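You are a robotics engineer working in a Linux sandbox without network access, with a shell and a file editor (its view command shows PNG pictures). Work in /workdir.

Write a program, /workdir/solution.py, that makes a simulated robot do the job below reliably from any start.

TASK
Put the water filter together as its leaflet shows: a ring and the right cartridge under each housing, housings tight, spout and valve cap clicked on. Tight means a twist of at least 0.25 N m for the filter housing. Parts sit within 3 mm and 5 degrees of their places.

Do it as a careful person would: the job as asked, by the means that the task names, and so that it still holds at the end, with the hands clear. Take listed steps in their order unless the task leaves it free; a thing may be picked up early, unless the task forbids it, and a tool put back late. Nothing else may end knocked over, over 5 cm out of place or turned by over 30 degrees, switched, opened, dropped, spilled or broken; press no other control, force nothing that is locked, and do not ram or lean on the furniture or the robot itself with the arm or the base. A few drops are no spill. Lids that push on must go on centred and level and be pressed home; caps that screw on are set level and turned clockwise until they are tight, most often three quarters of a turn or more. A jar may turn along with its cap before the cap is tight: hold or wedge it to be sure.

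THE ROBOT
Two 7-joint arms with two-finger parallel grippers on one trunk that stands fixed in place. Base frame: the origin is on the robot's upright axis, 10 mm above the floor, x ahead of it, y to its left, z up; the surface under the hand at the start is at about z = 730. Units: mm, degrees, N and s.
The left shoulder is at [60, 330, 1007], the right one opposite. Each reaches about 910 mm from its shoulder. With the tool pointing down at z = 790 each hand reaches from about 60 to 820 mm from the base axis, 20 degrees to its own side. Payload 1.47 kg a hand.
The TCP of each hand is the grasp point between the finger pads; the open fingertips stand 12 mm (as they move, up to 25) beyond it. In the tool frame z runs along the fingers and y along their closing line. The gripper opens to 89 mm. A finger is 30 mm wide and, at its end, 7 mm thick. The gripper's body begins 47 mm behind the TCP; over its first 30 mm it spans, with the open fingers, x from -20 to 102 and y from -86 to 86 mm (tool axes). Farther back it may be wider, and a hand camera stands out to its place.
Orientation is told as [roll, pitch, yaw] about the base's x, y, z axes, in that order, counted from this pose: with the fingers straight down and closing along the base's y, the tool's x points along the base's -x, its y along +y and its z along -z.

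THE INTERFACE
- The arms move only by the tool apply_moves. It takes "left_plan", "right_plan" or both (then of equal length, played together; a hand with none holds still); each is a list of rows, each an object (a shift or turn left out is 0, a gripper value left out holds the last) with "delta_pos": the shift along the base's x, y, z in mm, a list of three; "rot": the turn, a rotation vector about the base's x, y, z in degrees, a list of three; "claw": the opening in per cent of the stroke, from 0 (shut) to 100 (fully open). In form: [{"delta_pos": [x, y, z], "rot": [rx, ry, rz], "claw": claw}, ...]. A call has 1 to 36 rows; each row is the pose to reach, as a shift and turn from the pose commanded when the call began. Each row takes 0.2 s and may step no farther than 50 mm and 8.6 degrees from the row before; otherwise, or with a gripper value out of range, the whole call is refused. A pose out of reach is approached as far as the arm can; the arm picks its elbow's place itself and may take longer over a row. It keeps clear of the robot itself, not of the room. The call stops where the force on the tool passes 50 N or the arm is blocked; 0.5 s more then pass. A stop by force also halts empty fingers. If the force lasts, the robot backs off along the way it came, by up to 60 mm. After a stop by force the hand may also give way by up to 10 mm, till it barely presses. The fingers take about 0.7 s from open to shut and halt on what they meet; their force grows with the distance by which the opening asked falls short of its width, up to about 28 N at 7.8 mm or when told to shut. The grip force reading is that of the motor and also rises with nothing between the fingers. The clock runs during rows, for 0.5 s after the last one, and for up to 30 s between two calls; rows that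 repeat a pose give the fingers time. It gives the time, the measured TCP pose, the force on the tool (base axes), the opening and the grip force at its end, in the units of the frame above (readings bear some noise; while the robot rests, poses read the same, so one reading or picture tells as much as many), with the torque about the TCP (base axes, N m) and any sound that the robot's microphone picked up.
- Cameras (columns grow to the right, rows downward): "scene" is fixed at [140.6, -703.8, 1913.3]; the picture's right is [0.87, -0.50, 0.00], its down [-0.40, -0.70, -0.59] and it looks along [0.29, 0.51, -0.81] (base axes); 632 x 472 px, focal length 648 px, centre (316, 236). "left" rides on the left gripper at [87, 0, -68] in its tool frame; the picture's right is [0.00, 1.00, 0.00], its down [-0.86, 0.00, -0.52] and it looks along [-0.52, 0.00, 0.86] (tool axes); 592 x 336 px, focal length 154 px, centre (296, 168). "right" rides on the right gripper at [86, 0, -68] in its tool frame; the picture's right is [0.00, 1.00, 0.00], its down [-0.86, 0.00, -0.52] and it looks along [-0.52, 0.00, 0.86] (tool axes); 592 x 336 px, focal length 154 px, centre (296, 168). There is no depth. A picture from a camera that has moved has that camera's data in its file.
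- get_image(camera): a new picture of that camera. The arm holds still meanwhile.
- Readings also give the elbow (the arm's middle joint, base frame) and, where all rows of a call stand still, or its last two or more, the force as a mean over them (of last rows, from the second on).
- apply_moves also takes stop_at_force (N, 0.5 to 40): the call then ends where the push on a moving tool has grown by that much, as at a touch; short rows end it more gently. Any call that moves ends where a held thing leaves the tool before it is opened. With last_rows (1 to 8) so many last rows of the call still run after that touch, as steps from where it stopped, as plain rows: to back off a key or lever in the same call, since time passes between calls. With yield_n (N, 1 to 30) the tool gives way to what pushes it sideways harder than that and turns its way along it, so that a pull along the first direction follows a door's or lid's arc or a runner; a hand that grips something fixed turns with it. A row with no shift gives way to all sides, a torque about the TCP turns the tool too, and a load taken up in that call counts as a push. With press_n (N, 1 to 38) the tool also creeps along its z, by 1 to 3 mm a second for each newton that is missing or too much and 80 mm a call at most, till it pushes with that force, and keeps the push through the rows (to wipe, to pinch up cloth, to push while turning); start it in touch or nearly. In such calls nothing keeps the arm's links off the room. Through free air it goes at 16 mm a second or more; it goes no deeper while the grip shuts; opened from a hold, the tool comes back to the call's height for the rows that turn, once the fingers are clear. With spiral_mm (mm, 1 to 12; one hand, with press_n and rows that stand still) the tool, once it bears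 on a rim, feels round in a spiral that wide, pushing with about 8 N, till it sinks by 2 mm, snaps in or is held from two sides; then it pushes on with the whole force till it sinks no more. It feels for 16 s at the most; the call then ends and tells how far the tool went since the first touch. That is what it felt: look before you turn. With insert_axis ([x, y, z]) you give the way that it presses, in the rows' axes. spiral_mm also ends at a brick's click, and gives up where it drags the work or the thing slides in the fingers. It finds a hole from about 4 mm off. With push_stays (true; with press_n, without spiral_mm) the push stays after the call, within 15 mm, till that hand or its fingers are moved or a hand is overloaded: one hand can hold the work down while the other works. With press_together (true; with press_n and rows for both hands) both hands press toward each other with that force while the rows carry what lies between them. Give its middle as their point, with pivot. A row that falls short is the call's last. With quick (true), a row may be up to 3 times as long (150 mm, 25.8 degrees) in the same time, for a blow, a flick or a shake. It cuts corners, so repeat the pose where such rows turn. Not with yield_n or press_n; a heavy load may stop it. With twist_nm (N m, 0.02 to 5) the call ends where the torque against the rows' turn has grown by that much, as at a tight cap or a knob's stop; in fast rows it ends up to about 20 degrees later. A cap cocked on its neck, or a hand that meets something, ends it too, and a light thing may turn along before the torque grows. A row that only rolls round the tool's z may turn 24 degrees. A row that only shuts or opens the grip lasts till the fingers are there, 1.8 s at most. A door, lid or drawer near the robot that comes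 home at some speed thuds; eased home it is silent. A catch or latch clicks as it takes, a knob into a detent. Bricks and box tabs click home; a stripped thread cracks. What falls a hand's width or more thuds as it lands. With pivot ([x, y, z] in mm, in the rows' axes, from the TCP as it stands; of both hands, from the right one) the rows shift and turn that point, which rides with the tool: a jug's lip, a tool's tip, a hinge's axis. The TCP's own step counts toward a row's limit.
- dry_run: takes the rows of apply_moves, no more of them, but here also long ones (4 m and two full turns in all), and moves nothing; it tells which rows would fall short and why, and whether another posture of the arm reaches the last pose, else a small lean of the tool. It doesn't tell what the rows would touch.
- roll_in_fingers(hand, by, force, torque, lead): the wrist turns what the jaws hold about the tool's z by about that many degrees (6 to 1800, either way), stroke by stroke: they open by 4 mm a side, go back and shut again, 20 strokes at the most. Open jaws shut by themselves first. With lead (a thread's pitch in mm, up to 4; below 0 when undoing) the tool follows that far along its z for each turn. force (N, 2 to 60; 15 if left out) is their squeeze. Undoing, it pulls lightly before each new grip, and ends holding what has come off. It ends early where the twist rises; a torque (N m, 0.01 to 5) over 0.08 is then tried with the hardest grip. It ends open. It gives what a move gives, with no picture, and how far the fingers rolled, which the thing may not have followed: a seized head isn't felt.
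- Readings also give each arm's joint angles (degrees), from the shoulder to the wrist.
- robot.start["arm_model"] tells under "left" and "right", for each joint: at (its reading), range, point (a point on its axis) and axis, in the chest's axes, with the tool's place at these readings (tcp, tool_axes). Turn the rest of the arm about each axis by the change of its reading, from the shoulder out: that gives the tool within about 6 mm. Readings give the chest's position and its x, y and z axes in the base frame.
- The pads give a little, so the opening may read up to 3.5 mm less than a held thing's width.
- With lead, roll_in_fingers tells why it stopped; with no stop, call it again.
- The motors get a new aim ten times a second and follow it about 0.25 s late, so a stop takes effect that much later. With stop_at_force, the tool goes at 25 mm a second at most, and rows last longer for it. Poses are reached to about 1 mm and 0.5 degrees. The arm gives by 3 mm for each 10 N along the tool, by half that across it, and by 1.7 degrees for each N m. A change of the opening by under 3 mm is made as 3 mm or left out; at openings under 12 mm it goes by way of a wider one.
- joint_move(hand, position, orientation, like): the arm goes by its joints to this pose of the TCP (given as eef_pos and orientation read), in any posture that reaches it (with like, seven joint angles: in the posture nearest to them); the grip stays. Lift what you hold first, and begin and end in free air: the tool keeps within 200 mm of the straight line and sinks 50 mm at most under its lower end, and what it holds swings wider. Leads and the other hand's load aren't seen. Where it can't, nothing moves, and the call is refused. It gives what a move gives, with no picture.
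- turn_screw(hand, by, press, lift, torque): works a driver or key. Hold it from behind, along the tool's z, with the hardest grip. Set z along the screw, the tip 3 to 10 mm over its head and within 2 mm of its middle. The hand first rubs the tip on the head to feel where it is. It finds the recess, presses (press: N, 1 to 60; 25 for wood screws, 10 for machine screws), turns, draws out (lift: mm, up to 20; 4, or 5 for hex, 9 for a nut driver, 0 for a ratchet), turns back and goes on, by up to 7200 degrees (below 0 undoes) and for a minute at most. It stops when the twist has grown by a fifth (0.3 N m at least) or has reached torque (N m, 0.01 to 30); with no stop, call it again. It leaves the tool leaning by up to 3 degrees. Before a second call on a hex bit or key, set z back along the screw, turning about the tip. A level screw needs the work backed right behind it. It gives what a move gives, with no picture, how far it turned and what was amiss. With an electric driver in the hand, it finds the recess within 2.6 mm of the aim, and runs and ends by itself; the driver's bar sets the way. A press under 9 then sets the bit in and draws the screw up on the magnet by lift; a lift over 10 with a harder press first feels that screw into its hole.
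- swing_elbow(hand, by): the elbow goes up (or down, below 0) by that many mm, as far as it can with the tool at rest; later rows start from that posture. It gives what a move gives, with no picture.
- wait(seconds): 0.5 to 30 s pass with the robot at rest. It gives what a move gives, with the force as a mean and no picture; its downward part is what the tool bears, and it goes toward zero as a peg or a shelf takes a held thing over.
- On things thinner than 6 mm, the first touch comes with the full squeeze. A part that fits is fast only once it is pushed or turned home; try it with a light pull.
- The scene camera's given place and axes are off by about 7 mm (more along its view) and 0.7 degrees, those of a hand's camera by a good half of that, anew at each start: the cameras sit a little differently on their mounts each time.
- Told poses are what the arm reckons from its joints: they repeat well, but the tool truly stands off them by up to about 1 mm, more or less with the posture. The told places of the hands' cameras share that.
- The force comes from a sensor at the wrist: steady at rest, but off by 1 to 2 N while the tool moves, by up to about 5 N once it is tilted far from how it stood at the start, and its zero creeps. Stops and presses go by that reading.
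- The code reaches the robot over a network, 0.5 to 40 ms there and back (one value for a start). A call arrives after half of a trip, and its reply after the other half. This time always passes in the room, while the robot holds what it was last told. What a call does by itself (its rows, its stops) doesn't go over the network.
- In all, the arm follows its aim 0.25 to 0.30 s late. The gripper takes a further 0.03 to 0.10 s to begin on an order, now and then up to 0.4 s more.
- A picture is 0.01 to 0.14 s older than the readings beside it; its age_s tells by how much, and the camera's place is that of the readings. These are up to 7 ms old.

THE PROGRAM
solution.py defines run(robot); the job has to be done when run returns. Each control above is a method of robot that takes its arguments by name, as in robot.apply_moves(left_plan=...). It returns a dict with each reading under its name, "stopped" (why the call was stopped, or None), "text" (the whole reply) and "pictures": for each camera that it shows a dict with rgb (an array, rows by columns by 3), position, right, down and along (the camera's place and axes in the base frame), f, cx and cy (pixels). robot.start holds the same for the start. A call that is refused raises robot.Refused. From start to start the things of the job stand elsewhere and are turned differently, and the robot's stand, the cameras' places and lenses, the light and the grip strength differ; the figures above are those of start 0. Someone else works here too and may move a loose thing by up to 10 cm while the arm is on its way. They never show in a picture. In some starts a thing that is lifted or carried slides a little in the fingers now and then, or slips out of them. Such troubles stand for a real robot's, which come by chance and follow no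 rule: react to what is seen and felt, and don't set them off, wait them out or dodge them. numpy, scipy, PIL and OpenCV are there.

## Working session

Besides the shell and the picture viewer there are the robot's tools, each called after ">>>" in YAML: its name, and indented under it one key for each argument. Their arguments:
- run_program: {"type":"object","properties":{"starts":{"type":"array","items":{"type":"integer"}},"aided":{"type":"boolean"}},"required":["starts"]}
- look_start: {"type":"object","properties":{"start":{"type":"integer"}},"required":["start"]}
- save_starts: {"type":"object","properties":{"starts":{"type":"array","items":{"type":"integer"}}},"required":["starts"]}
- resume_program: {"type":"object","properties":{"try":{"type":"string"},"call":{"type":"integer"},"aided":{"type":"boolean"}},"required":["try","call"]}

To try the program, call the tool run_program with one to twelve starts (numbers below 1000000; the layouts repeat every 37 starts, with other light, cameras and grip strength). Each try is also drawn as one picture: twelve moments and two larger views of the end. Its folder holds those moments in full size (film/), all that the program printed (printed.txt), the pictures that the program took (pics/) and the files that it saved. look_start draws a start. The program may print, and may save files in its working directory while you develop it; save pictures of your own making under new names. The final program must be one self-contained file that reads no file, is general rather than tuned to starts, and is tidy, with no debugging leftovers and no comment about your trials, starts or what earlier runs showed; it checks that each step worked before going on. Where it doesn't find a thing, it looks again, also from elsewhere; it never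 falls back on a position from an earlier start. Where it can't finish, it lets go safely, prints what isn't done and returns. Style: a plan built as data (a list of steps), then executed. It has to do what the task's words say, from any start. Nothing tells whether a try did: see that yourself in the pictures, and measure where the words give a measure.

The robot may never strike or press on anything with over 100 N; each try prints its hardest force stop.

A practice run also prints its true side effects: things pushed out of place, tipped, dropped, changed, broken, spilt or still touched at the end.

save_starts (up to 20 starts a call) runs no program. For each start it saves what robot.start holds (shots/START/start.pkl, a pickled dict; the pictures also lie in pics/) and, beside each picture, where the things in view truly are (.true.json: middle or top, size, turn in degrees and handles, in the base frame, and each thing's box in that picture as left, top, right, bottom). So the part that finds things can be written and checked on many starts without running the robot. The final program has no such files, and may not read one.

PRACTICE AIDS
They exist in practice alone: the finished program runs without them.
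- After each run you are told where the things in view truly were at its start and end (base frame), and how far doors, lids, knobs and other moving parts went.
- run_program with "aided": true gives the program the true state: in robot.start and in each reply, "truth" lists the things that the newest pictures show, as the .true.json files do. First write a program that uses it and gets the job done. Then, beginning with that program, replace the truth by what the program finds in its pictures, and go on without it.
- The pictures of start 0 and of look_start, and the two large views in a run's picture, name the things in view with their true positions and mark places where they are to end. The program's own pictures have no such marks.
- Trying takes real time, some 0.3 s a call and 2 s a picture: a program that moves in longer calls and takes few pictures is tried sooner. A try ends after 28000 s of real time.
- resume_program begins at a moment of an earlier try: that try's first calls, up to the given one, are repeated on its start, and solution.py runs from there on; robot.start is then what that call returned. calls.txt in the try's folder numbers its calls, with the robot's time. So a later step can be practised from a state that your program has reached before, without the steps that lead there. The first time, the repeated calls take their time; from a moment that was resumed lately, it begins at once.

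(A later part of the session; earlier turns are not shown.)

```bash
cd /workdir && cat src/30_view.py src/40_parts.py
```

```text
# ---------------------------------------------------------------- pictures

WOOD = np.array([136.0, 100.0, 67.0], np.float32)   # pictures are balanced to give the bench this colour


def bench_colour(rgb):
    pixels = cv2.blur(rgb, (5, 5))[::3, ::3].reshape(-1, 3)
    hues, wood = np.log(pixels / pixels[:, 1:2]), WOOD
    for width in (0.2, 0.14, 0.1, 0.1):
        bench = abs(hues - np.log(wood / wood[1])).max(1) < width
        if bench.sum() > 150:
            wood = np.median(pixels[bench], axis=0)
    return wood


def ridges(image):
    """1 along the narrow, bright lines of an image."""
    height = cv2.morphologyEx(image, cv2.MORPH_TOPHAT, np.ones((13, 13)))
    return ramp(height - 0.4 * cv2.dilate(height, np.ones((7, 7))), 0.03, 0.09)


# Membership (0 to 1) of each colour, from u = log(R/G), v = log(B/G) and the level against the bench.
COLOURS = {
    "wood": lambda u, v, level: ramp(abs(u - 0.31), 0.17, 0.11) * ramp(abs(v + 0.40), 0.21, 0.14)
    * ramp(level, 1.7, 1.5),
    "teal": lambda u, v, level: ramp(u, -0.05, -0.25) * ramp(abs(v - 0.02), 0.22, 0.12),
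    "white": lambda u, v, level: ramp(np.hypot(u - 0.05, v + 0.06), 0.27, 0.17) * ramp(level, 0.5, 0.8),
    "black": lambda u, v, level: ramp(np.hypot(u, v), 0.36, 0.24) * ramp(level, 0.85, 0.6),
    "orange": lambda u, v, level: ramp(u, 0.40, 0.50) * ramp(v + 0.25 * u, 0.0, -0.12),
    "red": lambda u, v, level: np.maximum(ramp(u + 2 * np.minimum(v, 0), 0.02, 0.25),
                                          ridges(np.maximum(u + v, -0.09)) * ramp(u, 0.1, 0.2)),
    "blue": lambda u, v, level: ramp(v + 0.2 * u, 0.12, 0.28) * ramp(v - u, 0.1, 0.25) * ramp(level, 0.08, 0.16),
    "tint": lambda u, v, level: ramp(v + 0.45 * u, -0.15, -0.06) * ramp(level, 0.25, 0.45)
    * ramp(v - u + 0.25 * ramp(level, 1.6, 1.3), -0.12, 0.03),
    "coolness": lambda u, v, level: ramp(v + 0.45 * u, -0.5, 0.5),
    "shade": lambda u, v, level: ramp(level * np.exp(v), 0.0, 2.0),
    "grey": lambda u, v, level: ramp(np.hypot(u - 0.08, v + 0.08), 0.32, 0.2),
    "hollow": lambda u, v, level: ramp(cv2.morphologyEx(np.log(level) + v, cv2.MORPH_BLACKHAT, np.ones((27, 27))),
                                       0.1, 0.5),
}
COLOURS["chrome"] = COLOURS["grey"]


class View:
    """A hand camera's picture, with the state of the hand when it was taken."""

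    def __init__(self, arm, picture):
        self.arm, self.tool, self.gap = arm, arm.frame, arm.gap
        self.told = Frame(np.array(picture["position"], float),
                          np.array([picture["right"], picture["down"], picture["along"]], float).T)
        self.focal, self.centre = picture["f"], np.array([picture["cx"], picture["cy"]]) - 0.5
        self.rgb = picture["rgb"].astype(np.float32) + 4
        wood = bench_colour(self.rgb)
        arm.casts.append(wood / wood[1])
        self.rgb *= WOOD / (wood[1] * np.median(arm.casts, axis=0))
        self.layers = {"rgb": self.rgb, "open": self.unhidden()}

    def camera(self, mount=None):
        mount = self.arm.mount if mount is None else mount
        return self.told.carrying(Frame(mount[:3], rotation(mount[3:])))

    def project(self, points, mount=None):
        local = self.camera(mount).into(points)
        return local[..., :2] / np.maximum(local[..., 2:], 1.0) * self.focal + self.centre

    def unhidden(self):
        """1 where the hand itself is not in the picture."""
        mask = np.ones(self.rgb.shape[:2], np.uint8)
        for corners in self.project(self.tool.out(box_corners(hand_boxes(self.gap)[:9]))):
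            cv2.fillConvexPoly(mask, cv2.convexHull(np.round(corners).astype(np.int32)), 0)
        margin = 3 if self.arm.mount.any() else 21
        return cv2.erode(mask, np.ones((margin, margin), np.uint8)).astype(np.float32)

    def cover(self, parts):
        """Make the layer "bare": 1 where neither the hand nor any of these parts is in the picture."""
        mask = np.ones(self.rgb.shape[:2], np.uint8)
        for part in parts:
            points = part.frame.out(part.kind.surface)
            depth = self.camera().into(points)[:, 2].min()
            pixels = np.round(self.project(points)).astype(np.int32)
            if depth > 25 and part.kind.thin:
                cv2.polylines(mask, [pixels], part.kind is RING, 0, int(13 * self.focal / depth) + 1)
            elif depth > 25:
                cv2.fillConvexPoly(mask, cv2.convexHull(pixels), 0)
        self.layers["bare"] = self.layers["open"] * cv2.erode(mask, np.ones((3, 3), np.uint8))

    def layer(self, name):
        if name not in self.layers:
            red, green, blue = cv2.split(cv2.GaussianBlur(self.rgb, (0, 0), 0.7))
            self.layers[name] = COLOURS[name](np.log(red / green), np.log(blue / green), green / WOOD[1])
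        return self.layers[name]

    def sample(self, name, pixels):
        """A layer's values at pixels of any array shape; 0 outside the picture."""
        image, flat = self.layer(name), pixels.reshape(-1, 2)
        grid = np.resize(np.clip(flat, -9, 9999), (len(flat) // 512 + 1, 512, 2)).astype(np.float32)
        values = cv2.remap(image, grid, None, cv2.INTER_LINEAR).reshape(-1, *image.shape[2:])
        return values[:len(flat)].reshape(pixels.shape[:-1] + image.shape[2:])

    def stands_out(self, colour, inner, outer):
        """How far inner pixels have a colour that outer ones lack; clear plastic and chrome also show by contrast."""
        by_colour = self.sample(colour, inner) - 0.7 * self.sample(colour, outer)
        if colour == "tint":
            cooler = ramp(self.sample("coolness", inner) - self.sample("coolness", outer), 0.02, 0.1)
            return np.maximum(by_colour, 0.7 * cooler * (1 - self.sample("wood", inner)))
        if colour != "chrome":
            return by_colour
        inside, beside, beyond = (np.log(self.sample("rgb", p) + 12) for p in (inner, outer, 2 * outer - inner))
        opposite = np.roll(beside, beside.shape[1] // 2, axis=1)
        at_edge, *round_it = ramp(np.linalg.norm([inside, beyond, opposite] - beside, axis=-1), 0.06, 0.4)
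        return np.maximum(at_edge - 0.9 * np.maximum(*round_it), -0.05) * (0.7 + 0.5 * by_colour) + 0.25 * by_colour


def evidence(views, colour, points):
    """The mean membership of points in a colour, over the views that show them."""
    total = seen = 0.0
    for view in views:
        pixels = view.project(points)
        weight = view.sample("open", pixels)
        total, seen = total + weight * view.sample(colour, pixels), seen + weight
    return total / np.maximum(seen, 1.0)


def grid(xs, ys, z):
    return np.stack(np.broadcast_arrays(xs[:, None], ys[None, :], z), axis=-1).astype(float)


# ---------------------------------------------------------------- shapes
# outline(eyes) takes camera places (n, 3) in the shape's own frame.  It gives points on the
# silhouette (n, k, 3), their outward normals square to the line of sight, and which of them count.

def sight_normals(points, tangents, outward, eyes):
    normals = unit(np.cross(tangents, points - eyes[:, None]))
    return normals * np.sign((normals * outward).sum(-1, keepdims=True))


class Slab:
    """A flat block with rounded edges that stands on z = 0."""

    def __init__(self, colour, back, front, width, height, fillet):
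        self.colour, self.height, self.fillet = colour, height, fillet
        self.middle, self.size = np.array([(back + front) / 2, 0, 0]), np.array([front - back, width])
        xs, ys = np.arange(back + 14, front - 13, 8.0), np.arange(12 - width / 2, width / 2 - 11, 4.0)
        self.rim = np.array([(x, s * width / 2, 0) for s in (1, -1) for x in xs]
                            + [(x, y, 0) for x in (front, back) for y in ys])
        self.outward = np.repeat(toward(np.array([90.0, -90, 0, 180])), [len(xs)] * 2 + [len(ys)] * 2, 0)

    def outline(self, eyes):
        side_shows = ((eyes[:, None] - self.rim) * self.outward).sum(-1) > 0
        z = np.where(side_shows, self.fillet, self.height - self.fillet)
        core = self.rim - self.fillet * self.outward + z[..., None] * UP
        normals = sight_normals(core, np.cross(UP, self.outward), self.outward, eyes)
        return core + self.fillet * normals, normals, np.ones(z.shape, bool)

    def outside(self, points):
        """The level distance of points from the footprint; below 0 within it."""
        beyond = abs(points - self.middle)[..., :2] - self.size / 2
        return np.linalg.norm(np.maximum(beyond, 0), axis=-1) + np.minimum(beyond.max(-1), 0)


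class Drum:
    """A cylinder about the z axis, whose upper edge may be rounded off by a bevel."""

    def __init__(self, colour, radius, low, high, ends=(-1, 1), bevel=0.0, weight=1.0):
        self.colour, self.radius, self.low, self.high = colour, radius, low, high
        self.ends, self.bevel, self.weight = ends, bevel, weight

    def outline(self, eyes):
        radial, pieces = toward(np.arange(0, 360, 10.0)), []
        wall_shows = eyes @ radial.T > self.radius
        for end in self.ends:
            z, bevel = (self.high, self.bevel) if end > 0 else (self.low, 0.0)
            core = (self.radius - bevel) * radial + (z - bevel) * UP
            normals = sight_normals(core, np.cross(UP, radial), radial + end * UP, eyes)
            pieces.append((core + bevel * normals, normals, wall_shows != (end * (eyes[:, 2:] - z) > 0)))
        away = np.linalg.norm(eyes[:, :2], axis=1)
        spread = np.degrees(np.arccos(self.radius / np.maximum(away, self.radius)))
        heights = np.arange(self.low + 2, self.high - self.bevel - 1, 4.0)[:, None] * UP
        for side in (1, -1):
            normals = toward(bearing(eyes) + side * spread)[:, None] + 0 * heights
            counts = np.broadcast_to(away[:, None] > 1.5 * self.radius, normals.shape[:2])
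            pieces.append((self.radius * normals + heights, normals, counts))
        return [np.concatenate(piece, axis=1) for piece in zip(*pieces)]

    def distance(self, points):
        beyond = np.stack([np.linalg.norm(points[..., :2], axis=-1) - self.radius,
                           np.maximum(self.low - points[..., 2], points[..., 2] - self.high)], axis=-1)
        return np.linalg.norm(np.maximum(beyond, 0), axis=-1) + np.minimum(beyond.max(-1), 0)

    @cached_property
    def surface(self):
        heights = np.linspace(self.low, self.high, 2 + int(self.high - self.low) // 16)
        return np.concatenate([self.radius * toward(np.arange(0, 360, 30.0)) + z * UP for z in heights])


class Tube:
    """A round section along a curve."""

    def __init__(self, colour, radius, curve, weight=1.0):
        self.colour, self.radius, self.surface, self.weight = colour, radius, curve, weight
        self.tangents = unit(np.gradient(curve, axis=0))

    def outline(self, eyes):
        normals = unit(np.cross(self.tangents, self.surface - eyes[:, None]))
        normals = np.concatenate([normals, -normals], axis=1)
        points = np.tile(self.surface, (2, 1)) + self.radius * normals
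        return points, normals, np.ones(normals.shape[:2], bool)

    def distance(self, points):
        return np.linalg.norm(points[..., None, :] - self.surface, axis=-1).min(-1) - self.radius


class Bore:
    """The dark mouth of a hole on the z axis, which faces up (1) or down (-1)."""

    colour, weight = "hollow", 1.0

    def __init__(self, radius, z, facing):
        self.radius, self.facing, self.radial = radius, facing, toward(np.arange(0, 360, 15.0))
        self.rim = radius * self.radial + z * UP

    def outline(self, eyes):
        normals = sight_normals(self.rim, np.cross(UP, self.radial), self.radial, eyes)
        shows = self.facing * unit(eyes[:, None] - self.rim)[..., 2] > 0.35
        return np.broadcast_to(self.rim, normals.shape), normals, shows


class Shifted:
    """The outline of a shape that stands at another place."""

    def __init__(self, shape, at):
        self.shape, self.at, self.colour = shape, np.array(at), shape.colour

    def outline(self, eyes):
        points, normals, counts = self.shape.outline(eyes - self.at)
        return points + self.at, normals, counts


BASE = Slab("white", -130.0, 210.0, 100.0, 32.0, 4.0)    # its origin is under the middle spigot
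BOARD = Slab("teal", -140.0, 140.0, 175.0, 8.0, 0.5)


# ---------------------------------------------------------------- fitting outlines to pictures

class Edges:
    """The edges that a view shows near a shape's expected outline."""

    def __init__(self, view, shape, frame, reach):
        points, normals, counts = (a[0] for a in shape.outline(frame.into(view.camera().at)[None]))
        points, normals = points[counts], normals[counts]
        pixels = view.project(frame.out(points))
        across = unit((normals @ frame.axes.T @ view.camera().axes)[:, :2])
        scale = np.linalg.norm(view.project(frame.out(points + normals)) - pixels, axis=1)

        def along(name, offsets):
            return view.sample(name, pixels[:, None] + offsets[..., None] * across[:, None])

        offsets = np.arange(-reach, reach + 0.1, 0.5)[None]
        inner = (along(shape.colour, offsets - 1) + along(shape.colour, offsets - 2)) / 2
        if isinstance(shape, Slab):
            step = inner + (along("wood", offsets + 1.5) + along("wood", offsets + 3)) / 2 - 1
        else:
            step = inner - (along(shape.colour, offsets + 1) + along(shape.colour, offsets + 2)) / 2
        free = "bare" if isinstance(shape, Slab) and "bare" in view.layers else "open"
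        step *= along(free, offsets - 2) * along(free, offsets + 2)
        best = np.argmax(step - 0.2 * abs(offsets) / reach, axis=1)
        found = offsets[0, best]
        for _ in range(2):  # place the edge finely by unmixing the colours on its two sides
            rgb = along("rgb", found[:, None] + np.linspace(-2, 2, 9))
            contrast = rgb[:, :1] - rgb[:, -1:]
            share = ((rgb - rgb[:, -1:]) * contrast).sum(-1) / ((contrast ** 2).sum(-1) + 1e-3)
            found = found + np.clip(0.5 * (np.clip(share, 0, 1).sum(1) - 0.5) - 2, -1, 1)
        good = (step[np.arange(len(best)), best] > 0.45) & (scale > 0.3)
        self.view, self.points, self.across = view, points[good], across[good]
        self.target = (pixels * across).sum(1)[good] + found[good]
        self.expected = int(((view.sample(free, pixels) > 0.9) & (scale > 0.3)).sum())

    def errors(self, frame, mount=None):
        return (self.view.project(frame.out(self.points), mount) * self.across).sum(1) - self.target


def solve(errors, start, spread):
    """Robust least squares on pixel errors, with each unknown expected within its spread of 0."""
    def residuals(x):
        e = errors(x)
        return np.concatenate([np.sign(e) * np.sqrt(np.log1p((e / 0.6) ** 2)) * 0.6, x / spread])
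    return least_squares(residuals, start, x_scale=np.minimum(spread, 1.0), max_nfev=12).x


def find_slab(views, slab, table, xs, ys, yaws, avoid=(), within=np.inf):
    """The frame at which a slab's colour, with bare bench round it, fits the views best.

    It is not on a slab to avoid, and its middle is within that distance of the middle of the grid.
    """
    cell, cells = xs[1] - xs[0], grid(xs, ys, table + slab.height)
    inside, around = (evidence(views, c, cells).astype(np.float32) for c in (slab.colour, "wood"))
    for other in avoid:
        inside[slab.outside(other.into(cells)) < 20] = 0
    span = np.arange(-200, 201, cell)
    best = (-1.0, None)
    for yaw in yaws:
        beyond = slab.outside(grid(span, span, 0.0) @ rotation(UP * yaw) + slab.middle)
        masks = (beyond < 0, (beyond > 0) & (beyond < 22))
        score = sum(cv2.filter2D(image, -1, (mask / mask.sum()).astype(np.float32), borderType=cv2.BORDER_CONSTANT)
                    for image, mask in zip((inside, around), masks))
        score *= flat_distance(cells, cells.mean((0, 1))) < within
        i, j = np.unravel_index(score.argmax(), score.shape)
        if score[i, j] > best[0]:
            best = (score[i, j], Frame.upright([xs[i], ys[j], table] - rotation(UP * yaw) @ slab.middle, yaw))
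    return best[1] if best[0] > 0.85 else None


def reverse(slab, frame):
    return frame.carrying(Frame.upright(2 * slab.middle, 180.0))


def calibrate(arms, views, slabs):
    """Fit the cameras' mounts, the bench's height and the (slab, frame) pairs to all views at once."""
    def frames(x):
        return [frame.nudged([x[1 + 3 * i], x[2 + 3 * i], x[0], 0, 0, x[3 + 3 * i]])
                for i, (_, frame) in enumerate(slabs)]

    def mounts(x):
        return dict(zip(arms, x[1 + 3 * len(slabs):].reshape(-1, 6)))

    def errors(x):
        placed, mounted = frames(x), mounts(x)
        return np.concatenate([e.errors(placed[i], mounted[e.view.arm]) for i, e in edges])

    spread = np.array([30.0] + [30, 30, 10] * len(slabs) + [4, 4, 8, 0.6, 0.6, 0.6] * len(arms))
    x = np.zeros(len(spread))
    for reach in (14, 10, 6, 3, 2):
        edges = [(i, Edges(view, slabs[i][0], frame, reach)) for i, frame in enumerate(frames(x)) for view in views]
        x = solve(errors, x, spread)
        for arm, mount in mounts(x).items():
            arm.mount = mount
    for view in views:
        view.layers["open"] = view.unhidden()
    return frames(x), float(np.median(abs(errors(x))))


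# ---------------------------------------------------------------- the parts
# A part's origin is the middle of its foot, and z is its axis.

class Kind:
    """A sort of part: its shapes, how wide it is in the fingers and the heights to take it at."""

    def __init__(self, name, count, shapes, height, radius, width, holds, least_score, marks=()):
        self.name, self.count, self.least_score = name, count, least_score
        self.shapes, self.features = shapes, [*shapes, *marks]
        self.height, self.radius, self.width, self.holds = height, radius, width, holds
        self.middle, self.opening = UP * height / 2, width + (14 if width > 9 else 11)
        self.surface = np.concatenate([shape.surface for shape in shapes])
        self.thin = isinstance(shapes[0], Tube)
        self.core = self.surface[::5] if self.thin else np.linspace(0.1, 0.9, 4)[:, None] * height * UP

    def distance(self, points):
        return np.min([shape.distance(points) for shape in self.shapes], axis=0)


def cartridge(name, colour):
    return Kind(f"{name} cartridge", 1, [Drum(colour, 18.2, 0, 92)], 92, 18.2, 36.4, (70, 80, 87, 60), 0.42,
                [Bore(6.3, 92, 1), Bore(6.3, 0, -1)])


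BEND = np.radians(np.arange(0, 181, 7.5))
ARCH = np.column_stack([38 - 38 * np.cos(BEND), 0 * BEND, 113 + 38 * np.sin(BEND)])
SWAN_NECK = np.concatenate([np.arange(3, 110, 7.0)[:, None] * UP, ARCH, [(76, 0, 108), (76, 0, 103)]])

RING_WALL = 26.3
RING = Kind("sealing ring", 3, [Tube("red", 2.1, RING_WALL * toward(np.arange(0, 360, 8.0)) + 2 * UP)],
            4, 28, 8.8, (0,), 0.4)
CARTRIDGES = cartridge("cotton", "white"), cartridge("carbon", "black"), cartridge("ceramic", "orange")
COTTON, CARBON, CERAMIC = CARTRIDGES
HOUSING = Kind("housing", 3, [Drum("tint", 26.3, 16, 96, (1,), 7.0), Drum("blue", 28.5, 0, 16, (-1,), weight=2.0)],
               96, 28.5, 52.4, (74, 84, 60), 0.27)
CAP = Kind("valve cap", 1, [Drum("blue", 13.1, 0, 18, bevel=1.0)], 19, 13.5, 26.8, (9.5,), 0.35)
SPOUT = Kind("spout", 1, [Tube("chrome", 5.0, SWAN_NECK)], 156, 5, 10.0, (116, 100, 84), 0.35,
             [Tube("grey", 5.0, ARCH[5:-5], weight=2.0)])


def agreement(kind, ats, axes, views, margin):
    """For each of many poses, how far the views show the kind's colours inside its outline only."""
    total = count = 0.0
    for view, shape in product(views, kind.features):
        eyes = np.einsum("ni,nij->nj", view.camera().at - ats, axes)
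        points, normals, counts = shape.outline(eyes)
        apart = margin + 1.3 * np.linalg.norm(eyes - kind.middle, axis=1)[:, None, None] / view.focal
        inner, outer = (view.project((points + step * normals) @ axes.transpose(0, 2, 1) + ats[:, None])
                        for step in (-np.minimum(apart, shape.radius), apart))
        weight = shape.weight * counts * view.sample("open", inner) * view.sample("open", outer)
        total += (weight * view.stands_out(shape.colour, inner, outer)).sum(1)
        count += (0.8 * weight + 0.2 * shape.weight * counts).sum(1)
    return total / np.maximum(count, 30.0)


def edge_length(kind, ats, axes, views, margin):
    """For each of many poses, about how many pixels of its outline lie on edges of the right colour."""
    total = 0.0
    for view, shape in product(views, kind.features):
        eyes = np.einsum("ni,nij->nj", view.camera().at - ats, axes)
        points, normals, counts = shape.outline(eyes)
        apart = 0.6 * margin + 1.3 * np.linalg.norm(eyes[:, None] - points, axis=-1, keepdims=True) / view.focal
        across = np.array([view.project((points + step * apart * normals) @ axes.transpose(0, 2, 1) + ats[:, None])
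                           for step in (-2.5, -1, 1, 2.5)])
        changes = np.diff(np.log(view.sample("rgb", across) + 12), axis=0)
        within, at_edge, beyond = ramp(np.linalg.norm(changes, axis=-1), 0.05, 0.35)
        fit = 0.6 * (at_edge - 0.5 * np.maximum(within, beyond)) + 0.4 * view.stands_out(shape.colour, *across[1:3])
        spacing = np.linalg.norm(across[1] - np.roll(across[1], 1, axis=1), axis=-1)
        weight = counts * np.minimum(spacing, np.roll(spacing, -1, axis=1)) * view.sample("open", across[1:3]).prod(0)
        total += shape.weight * (weight * (fit - 0.15)).sum(1)
    return total


def climb(kind, seeds, views, spread, anchor=None, measure=agreement):
    """From the seed frames, the best frame that a narrowing random search finds, and its score.

    spread is the size of its first shifts and turns: about the anchor, or else about the part's middle.
    """
    random = np.random.default_rng(0)
    ats, axes = np.array([seed.at for seed in seeds]), np.array([seed.axes for seed in seeds])
    basis = anchor.axes if anchor else np.eye(3)
    for scale in 0.8 ** np.arange(12):
        scores = measure(kind, ats, axes, views, 3 * scale)
        best = np.argsort(-scores)[:8]
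        found = Frame(ats[best[0]], axes[best[0]]), float(scores[best[0]])
        ats, axes = ats[np.resize(best, 96)], axes[np.resize(best, 96)]
        noise = random.normal(size=(96, 6)) * spread * scale * (np.arange(96) >= len(best))[:, None]
        pivots, turns = anchor.at if anchor else ats + axes @ kind.middle, rotation(noise[:, 3:] @ basis.T)
        ats, axes = pivots + np.einsum("nij,nj->ni", turns, ats - pivots) + noise[:, :3] @ basis.T, turns @ axes
    return found


def refine(shapes, frame, views, anchor, spread, reaches=(3, 2), tolerance=1.2):
    """Fit outlines to edges.  spread tells how far the frame may shift and turn in the anchor's axes.

    Gives the frame, and the share of the expected outline that was found within the tolerance in pixels.
    """
    local, x = frame.seen_from(anchor), np.zeros(6)

    def placed(x):
        return anchor.carrying(Frame(x[:3], rotation(x[3:]))).carrying(local)

    def errors(x):
        return np.concatenate([e.errors(placed(x)) for e in edges])

    for reach in reaches:
        edges = [Edges(view, shape, placed(x), reach) for view, shape in product(views, shapes)]
        x = solve(errors, x, np.array(spread, float))
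    return placed(x), (abs(errors(x)) < tolerance).sum() / max(sum(e.expected for e in edges), 12)


def sight_in_hand(kind, believed, view):
    """Where a held part is: as believed, slid straight down or also swung, whichever first explains the view."""
    closing = view.tool.axes[:, 1]
    grip = Frame(view.tool.at, np.column_stack([np.cross(closing, UP), closing, UP]))
    if kind is RING:
        return refine(kind.shapes, believed, [view], grip, [3, 1, 3, 6, 6, 6], (8, 5, 3, 2))[0]
    fits = []
    for slide, swing, spread in ((0, 0, [0.25, 0.25, 0.25, 0, 0.2, 0]), (0.5, 0, [0.15, 0.25, 2, 0, 0.1, 0]),
                                 (0.5, 60, [3, 0.3, 3, 0, 4, 0])):
        seeds = [grip.carrying(Frame(-down * UP, rotation([0, angle, 0]))).carrying(believed.seen_from(grip))
                 for down in np.arange(0, slide * kind.height + 1, 4) for angle in range(-swing, swing + 1, 6)]
        fits.append(climb(kind, seeds, [view], spread, grip, edge_length))
    frames, lengths = [believed, fits[1][0], fits[2][0]], np.array([length for _, length in fits])
    return frames[np.argmax(lengths >= np.array([0.55, 0.75, 1.0]) * lengths.max() - 3)]


def flipped(kind, frame):
    return frame.carrying(Frame(2 * kind.middle, rotation([180, 0, 0])))


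def hole_down(frame, views):
    """A cap's frame, turned over if need be so that its foot is the end with the hole."""
    vote, spokes = 0.0, toward(np.arange(0, 360, 30.0))
    for view, (end, z) in product(views, ((-1, 0), (1, CAP.height))):
        eye = frame.into(view.camera().at) - z * UP
        pixels = np.array([view.project(frame.out(radius * spokes + z * UP)) for radius in (2, 8.5)])
        middle, face = np.log(view.sample("rgb", pixels)[..., 2] + 1)
        weight = ramp(end * unit(eye)[2], 0.15, 0.7) * view.sample("open", pixels).min() / (eye @ eye)
        vote += weight * end * (np.median(face) - np.quantile(middle, 0.25) - 0.2)
    return flipped(CAP, frame) if vote > 0 else frame


def resting(kind):
    """The ways a part can rest on a flat top with its middle over the origin; a ring may lean on something."""
    standing = {SPOUT: [], HOUSING: [0, 180], CAP: [0, 180]}.get(kind, [0])
    frames = [Frame(UP * kind.height * flip / 180, rotation([flip, 0, 0])) for flip in standing]
    rolls, step, height = {RING: ([50], 45, 20), SPOUT: ([90, -90], 10, kind.radius)}.get(kind, ([90], 30, kind.radius))
    for roll, yaw in product(rolls, range(0, 360, step)):
        axes = rotation(UP * yaw) @ rotation([roll, 0, 0])
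        frames.append(Frame(UP * height - axes @ kind.middle, axes))
    return frames


def search(kind, views, spots, tries):
    """The best (frame, score) pairs for parts that rest near any of the spots, best first."""
    ats, axes = [], []
    for way in resting(kind):
        likely = evidence(views, kind.shapes[0].colour, spots[:, None] + way.out(kind.core)).mean(1)
        ats.extend(spots[likely > (0.15 if kind.thin else 0.4)] + way.at)
        axes.extend([way.axes] * (len(ats) - len(axes)))
    ats, axes, found = np.reshape(ats, (-1, 3)), np.reshape(axes, (-1, 3, 3)), []
    scores = np.concatenate([[]] + [agreement(kind, ats[i:i + 500], axes[i:i + 500], views, 4.0)
                                    for i in range(0, len(ats), 500)])
    middles = ats + axes @ kind.middle
    while len(found) < tries and scores.max(initial=0) > 0.1:
        close = flat_distance(middles, middles[scores.argmax()]) < 35
        fits = []
        for group in (close & (axes[:, 2, 2] > 0.5), close & (axes[:, 2, 2] <= 0.5)):
            seeds = [Frame(ats[i], axes[i]) for i in np.argsort(-scores * group)[:8] if group[i]]
            if seeds:
                frame, score = climb(kind, seeds, views, [5, 5, 3, 6, 6, 10])
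                fits.append((frame, score - 0.06 * (frame.tilt > 50)))
        found.append(max(fits, key=lambda fit: fit[1]))
        scores[close | (flat_distance(middles, found[-1][0].out(kind.middle)) < 35)] = 0
    return sorted(found, key=lambda fit: -fit[1])


def score_of(kind, frame, views):
    return float(agreement(kind, frame.at[None], frame.axes[None], views, 1.0)[0])
```

```bash
cd /workdir && cat src/50_bench.py
```

```text
# ---------------------------------------------------------------- what is on the bench

COLLARS, VALVE, SOCKET = [(-85.0, 0.0), (0.0, 0.0), (85.0, 0.0)], (168.7, -26.0), (168.7, 26.0)    # on the base
RING_RESTS, HOLDER = [(-90.0, 40.0), (0.0, 40.0), (90.0, 40.0)], (89.5, -45.0)                  # on the seal board
SPOUT_SAG = 1.0         # how far the spout leans in its holder
LEAST_PERCHED = 0.19    # the score that will do for a part in a place that is made for it
INLET = (-136.0, 0.0, 16.0)
FITTINGS = np.concatenate(
    [Drum("white", radius, 32, top).surface + (*place, 0) for place, radius, top in
     [(c, 22, 46) for c in COLLARS] + [(c, 5.5, 56) for c in COLLARS] + [(VALVE, 5, 46), (SOCKET, 11, 50)]]
    + [22 * toward(np.arange(0, 360, 10.0)) + (*collar, 46) for collar in COLLARS]
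    + [grid(np.arange(-130, 211, 10), np.arange(-50, 51, 10), 32).reshape(-1, 3)])
STANDS = np.concatenate([Drum("teal", 9, 8, 28).surface + (*HOLDER, 0)] + [
    grid(x + np.arange(-32, 33, 4), y + np.array([-13, -9, 9, 13]), 12.5).reshape(-1, 3) for x, y in RING_RESTS])
LANDMARKS = {RING: RING.shapes[0], HOUSING: HOUSING.shapes[1], **{kind: kind.features[1] for kind in CARTRIDGES}}
CELL = 5.0
XS, YS = np.arange(200, 1000, CELL), np.arange(-850, 750, CELL)


def grown(mask, distance):
    return CELL * ndimage.distance_transform_edt(~mask) <= distance


def sliding(shift, turn):
    """The spread of a fit for something that stays flat on the bench."""
    return [shift, shift, 0.01, 0.001, 0.001, turn]


class Part:
    def __init__(self, kind, frame, views):
        self.kind, self.frame, self.seated = kind, frame, False
        self.views = views      # those that show it where it is now
        self.confirmed = False  # whether it has been sought again, and found in the same place

    @property
    def middle(self):
        return self.frame.out(self.kind.middle)

    @property
    def is_toppled(self):
        return self.frame.tilt > (20 if self.kind is RING else 45)


class Bench:
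    """The base, the boards, the parts, and a mound over everything else that stands there."""

    def __init__(self):
        self.top, self.base, self.boards, self.parts = 740.0, None, [], []
        self.spots = self.clutter = self.clearings = None

    def find_slabs(self, views):
        base = find_slab(views, BASE, self.top, XS, YS, range(0, 180, 4))
        boards = []
        while len(boards) < 2 and None not in boards:
            boards.append(find_slab(views, BOARD, self.top, XS, YS, range(-88, 92, 4), boards))
        if None in (base, *boards):
            raise Trouble("the base or a board is not in sight")
        self.base, self.boards = base, boards

    def orient_slabs(self, views):
        """Turn the base's frame so that its dark fittings and its blue inlet fit, and put the seal board first."""
        def whiteness(base):
            patch = grid(np.arange(-6, 7, 3), np.arange(-6, 7, 3), 0)
            points = base.out([patch + (*VALVE, 35), patch + (*SOCKET, 50)])
            return evidence(views, "shade", points).mean() - 0.3 * evidence(views, "blue", base.out([INLET]))[0]

        def rings_on(board):
            points = np.concatenate([RING.surface + (*rest, 16) for rest in RING_RESTS])
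            return evidence(views, "red", board.out(points)).mean()

        self.base = min(self.base, reverse(BASE, self.base), key=whiteness)
        self.boards = sorted((max(board, reverse(BOARD, board), key=rings_on) for board in self.boards),
                             key=rings_on, reverse=True)

    def move_slab(self, slab, old, new):
        """Move all that stands on a slab along with it."""
        for part in self.parts:
            if slab.outside(old.into(part.frame.at)) < 0:
                part.frame, part.views = new.carrying(part.frame.seen_from(old)), []
        return new

    def fit_slab(self, slab, frame, views, shift, turn):
        for view in views:
            view.cover(self.parts)
        return refine([slab], frame, views, frame, sliding(shift, turn), (12, 7, 4, 2))

    def follow_base(self, views, unsettled=None):
        """Fit the base and the parts that have settled on it to close views, for it slides a little in the work."""
        base, share = self.fit_slab(BASE, self.base, views, 1.5, 1)
        if share < 0.25:
            raise Lost("the base is not where it was")
        landmarks = [Shifted(LANDMARKS[part.kind], self.base.into(part.frame.at)) for part in self.parts
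                     if part.seated and part is not unsettled and part.kind in LANDMARKS]
        base, _ = refine([BASE, *landmarks], base, views, base, sliding(1.5, 1), (4, 3, 2))
        self.base = self.move_slab(BASE, self.base, base)

    def seek_slab(self, slab, old, views):
        """The best fit of a slab within a hand's length of where it was, and its share."""
        xs, ys = (np.arange(-300, 301, CELL) + centre for centre in old.out(slab.middle)[:2])
        new = find_slab(views, slab, self.top, xs, ys, old.yaw + np.arange(-40, 41, 4), within=120) or old
        return max((self.fit_slab(slab, frame, views, 9, 5) for frame in (old, new)), key=lambda fit: fit[1])

    def follow_boards(self, views):
        """Follow a board where close views show that it has slid."""
        for i, old in enumerate(self.boards):
            if flat_distance(old.at, views[0].tool.at) < 220:
                new, share = self.fit_slab(BOARD, old, views, 4, 2)
                if share < 0.5:
                    new, share = self.seek_slab(BOARD, old, views)
                if share > 0.5 and flat_distance(new.out(BOARD.rim), old.out(BOARD.rim)).mean() > 2:
                    self.boards[i] = self.move_slab(BOARD, old, new)

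    def follow_slabs(self, views):
        """Find the base and the boards again, near where they were."""
        self.base, *self.boards = (self.move_slab(slab, old, self.seek_slab(slab, old, views)[0])
                                   for slab, old in self.slabs())

    def slabs(self):
        return [(BASE, self.base)] + [(BOARD, board) for board in self.boards]

    def floor(self, points):
        """The height of the flat top under points."""
        heights = [slab.height * (slab.outside(frame.into(points)) < 0) for slab, frame in self.slabs()]
        return self.top + np.max(heights, axis=0)

    def map_clutter(self, wood):
        cells = grid(XS, YS, self.top)
        known = self.floor(cells) > self.top
        for part in self.parts:
            known |= flat_distance(cells, part.middle) < (75 if part.is_toppled else 40)
        known = grown(known, 15)
        behind_edge = np.maximum.accumulate(~grown(wood < 0.35, 10), axis=0)
        other = ~grown(~grown((wood < 0.35) & ~known & behind_edge, 60), 60) & ~known
        depth = CELL * ndimage.distance_transform_edt(other)
        self.clutter = (cells + UP * np.minimum(25 + 1.8 * depth, 270)[..., None])[::3, ::3][other[::3, ::3]]
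        taken = (wood < 0.35) | other | (self.floor(cells) > self.top) | grown(~behind_edge, 20)
        self.clearings = cells[::8, ::8][~grown(taken, 48)[::8, ::8]]

    def without(self, parts):
        bench = copy(self)
        bench.parts = [part for part in self.parts if part not in parts]
        return bench

    def loose(self, kind):
        return [part for part in self.parts if part.kind is kind and not part.seated]

    def lacks(self, kind):
        return kind.count - sum(part.kind is kind for part in self.parts)

    def clearings_near(self, point, ignoring):
        clearings = self.clearings[self.room(self.clearings + 20 * UP, ignoring) > 45]
        return clearings[np.argsort(flat_distance(clearings, point))][:40]

    def room(self, points, ignoring=None):
        """The distance of points from the inlet and from all known parts but one."""
        return np.min([np.linalg.norm(points - self.base.out(INLET), axis=-1) - 12]
                      + [p.kind.distance(p.frame.into(points)) for p in self.parts if p is not ignoring], axis=0)

    def obstacles(self, ignoring):
        """Points on all known things but one part; the hand comes from above, so the spout's arch is filled in."""
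        return np.concatenate([self.base.out(FITTINGS), self.boards[0].out(STANDS)]
                              + [board.out(BOARD.rim + BOARD.height * UP) for board in self.boards]
                              + [p.frame.out(p.kind.surface) - under * UP for p in self.parts if p is not ignoring
                                 for under in range(0, 101 if p.kind is SPOUT else 1, 33)])

    def perched(self, kind, views, spots, ignoring):
        """Fits of a spout in its holder or socket, and of a housing over a cartridge."""
        places = {SPOUT: [self.boards[0].out((*HOLDER, BOARD.height)), self.base.out((*SOCKET, 35))],
                  HOUSING: [self.base.out((*collar, 42)) for collar in COLLARS]}.get(kind, [])
        others = [part for part in self.parts if part.kind is kind and part is not ignoring]
        for at in places:
            if flat_distance(spots, at).min() < 20 and all(flat_distance(at, part.frame.at) > 20 for part in others):
                seeds = [Frame(at, rotation(UP * yaw) @ rotation([0, SPOUT_SAG, 0])) for yaw in range(0, 360, 3)]
                upright = Frame.upright(at)
                yield climb(kind, seeds if kind is SPOUT else [upright], views, [0, 0, 0, 0, 0, 2], upright)

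    def sightings(self, kind, views, spots, tries, ignoring=None):
        """The frames at which the views show a part of that kind that is not known already."""
        perched = sorted(self.perched(kind, views, spots, ignoring), key=lambda fit: -fit[1])
        sure = 0.3 if kind is SPOUT else LEAST_PERCHED
        yield from (frame for frame, score in perched if score > sure)
        spots = spots[self.room(spots + 10 * UP, ignoring) > 2] + 6 * UP * (kind is RING)
        for frame, score in search(kind, views, spots, tries):
            room = self.room(frame.out(kind.core), ignoring)
            is_new = np.median(room) > 3 if kind is RING else room.min() > 0
            if score > kind.least_score and is_new and flat_distance(self.spots, frame.out(kind.middle)).min() < 12:
                yield self.settle(kind, frame, views)
        yield from (frame for frame, score in perched if LEAST_PERCHED < score <= sure)

    def take_stock(self, views):
        cells = grid(XS, YS, self.top)
        wood = evidence(views, "wood", cells)
        cells[..., 2] = self.floor(cells)
        on_bench = ~grown(~grown(~grown(wood < 0.35, 10) | (cells[..., 2] > self.top), 70), 70)
        self.spots = cells[::2, ::2][on_bench[::2, ::2]]
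        self.parts = [part for part in self.parts if part.seated]
        for kind in (CERAMIC, CARBON, COTTON, HOUSING, RING, CAP, SPOUT):
            for _, frame in zip(range(self.lacks(kind)), self.sightings(kind, views, self.spots, 2 * kind.count + 3)):
                self.parts.append(Part(kind, frame, views))
        self.map_clutter(wood)

    def weighed_down(self, kind, ats, axes, views, margin):
        """The agreement of many poses of a spout, marked down for its height and for sinking into a top."""
        points = kind.surface @ axes.transpose(0, 2, 1) + ats[:, None]
        sunk = np.maximum(self.floor(points) + kind.radius - 1 - points[..., 2], 0).max(1)
        return agreement(kind, ats, axes, views, margin) - 0.03 * sunk - 0.005 * points[..., 2].mean(1)

    def settle(self, kind, frame, views):
        """Fit a part finely; one that is about upright stands square on what is under it."""
        if kind is SPOUT and frame.tilt < 10:
            return climb(kind, [frame], views, [0.3, 0.3, 0, 0.3, 0.3, 2], Frame.upright(frame.at))[0]
        if kind is SPOUT:
            for spread in (5, 3, 1.5):
                frame, _ = climb(kind, [frame], views, [spread] * 6, measure=self.weighed_down)
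            return frame
        middle = Frame.upright(frame.out(kind.middle))
        seeds = [frame]
        if kind is CAP:     # its outline is much the same however it lies
            seeds += [way.shifted(middle.at - way.out(kind.middle)) for way in resting(kind)[1:8]]
        free, _ = max((refine(kind.shapes, seed, views, middle, [5] * 3 + [15] * 3, (4, 3, 2), 0.45) for seed in seeds),
                      key=lambda fit: fit[1] + 0.06 * fit[0].axis[2] ** 8)
        if kind is CAP:
            free = hole_down(free, views)
        elif free.tilt > 120 and kind is not HOUSING:
            free = flipped(kind, free)
        slant = min(free.tilt, 180 - free.tilt)
        if slant > 45:
            return free
        at = free.out(kind.middle) - kind.middle
        floors = self.floor(at + 9 * toward(np.arange(0, 360, 45.0)))
        floor = floors[np.argmin(abs(floors - at[2]))]
        on_floor = at[2] < floor + (4 if kind is RING or floor > self.top + 20 else 9)
        square = Frame.upright([*at[:2], floor if on_floor else at[2]])
        square, _ = refine(kind.shapes, flipped(kind, square) if free.tilt > 90 else square, views, square,
                           [5, 5, 0.01 if on_floor else 3] + [0.001] * 3, (4, 3, 2))
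        leans = kind in (RING, CAP) or score_of(kind, free, views) > score_of(kind, square, views) + 0.08
        return free if leans and slant > (6 if kind is RING else 13) else square
```

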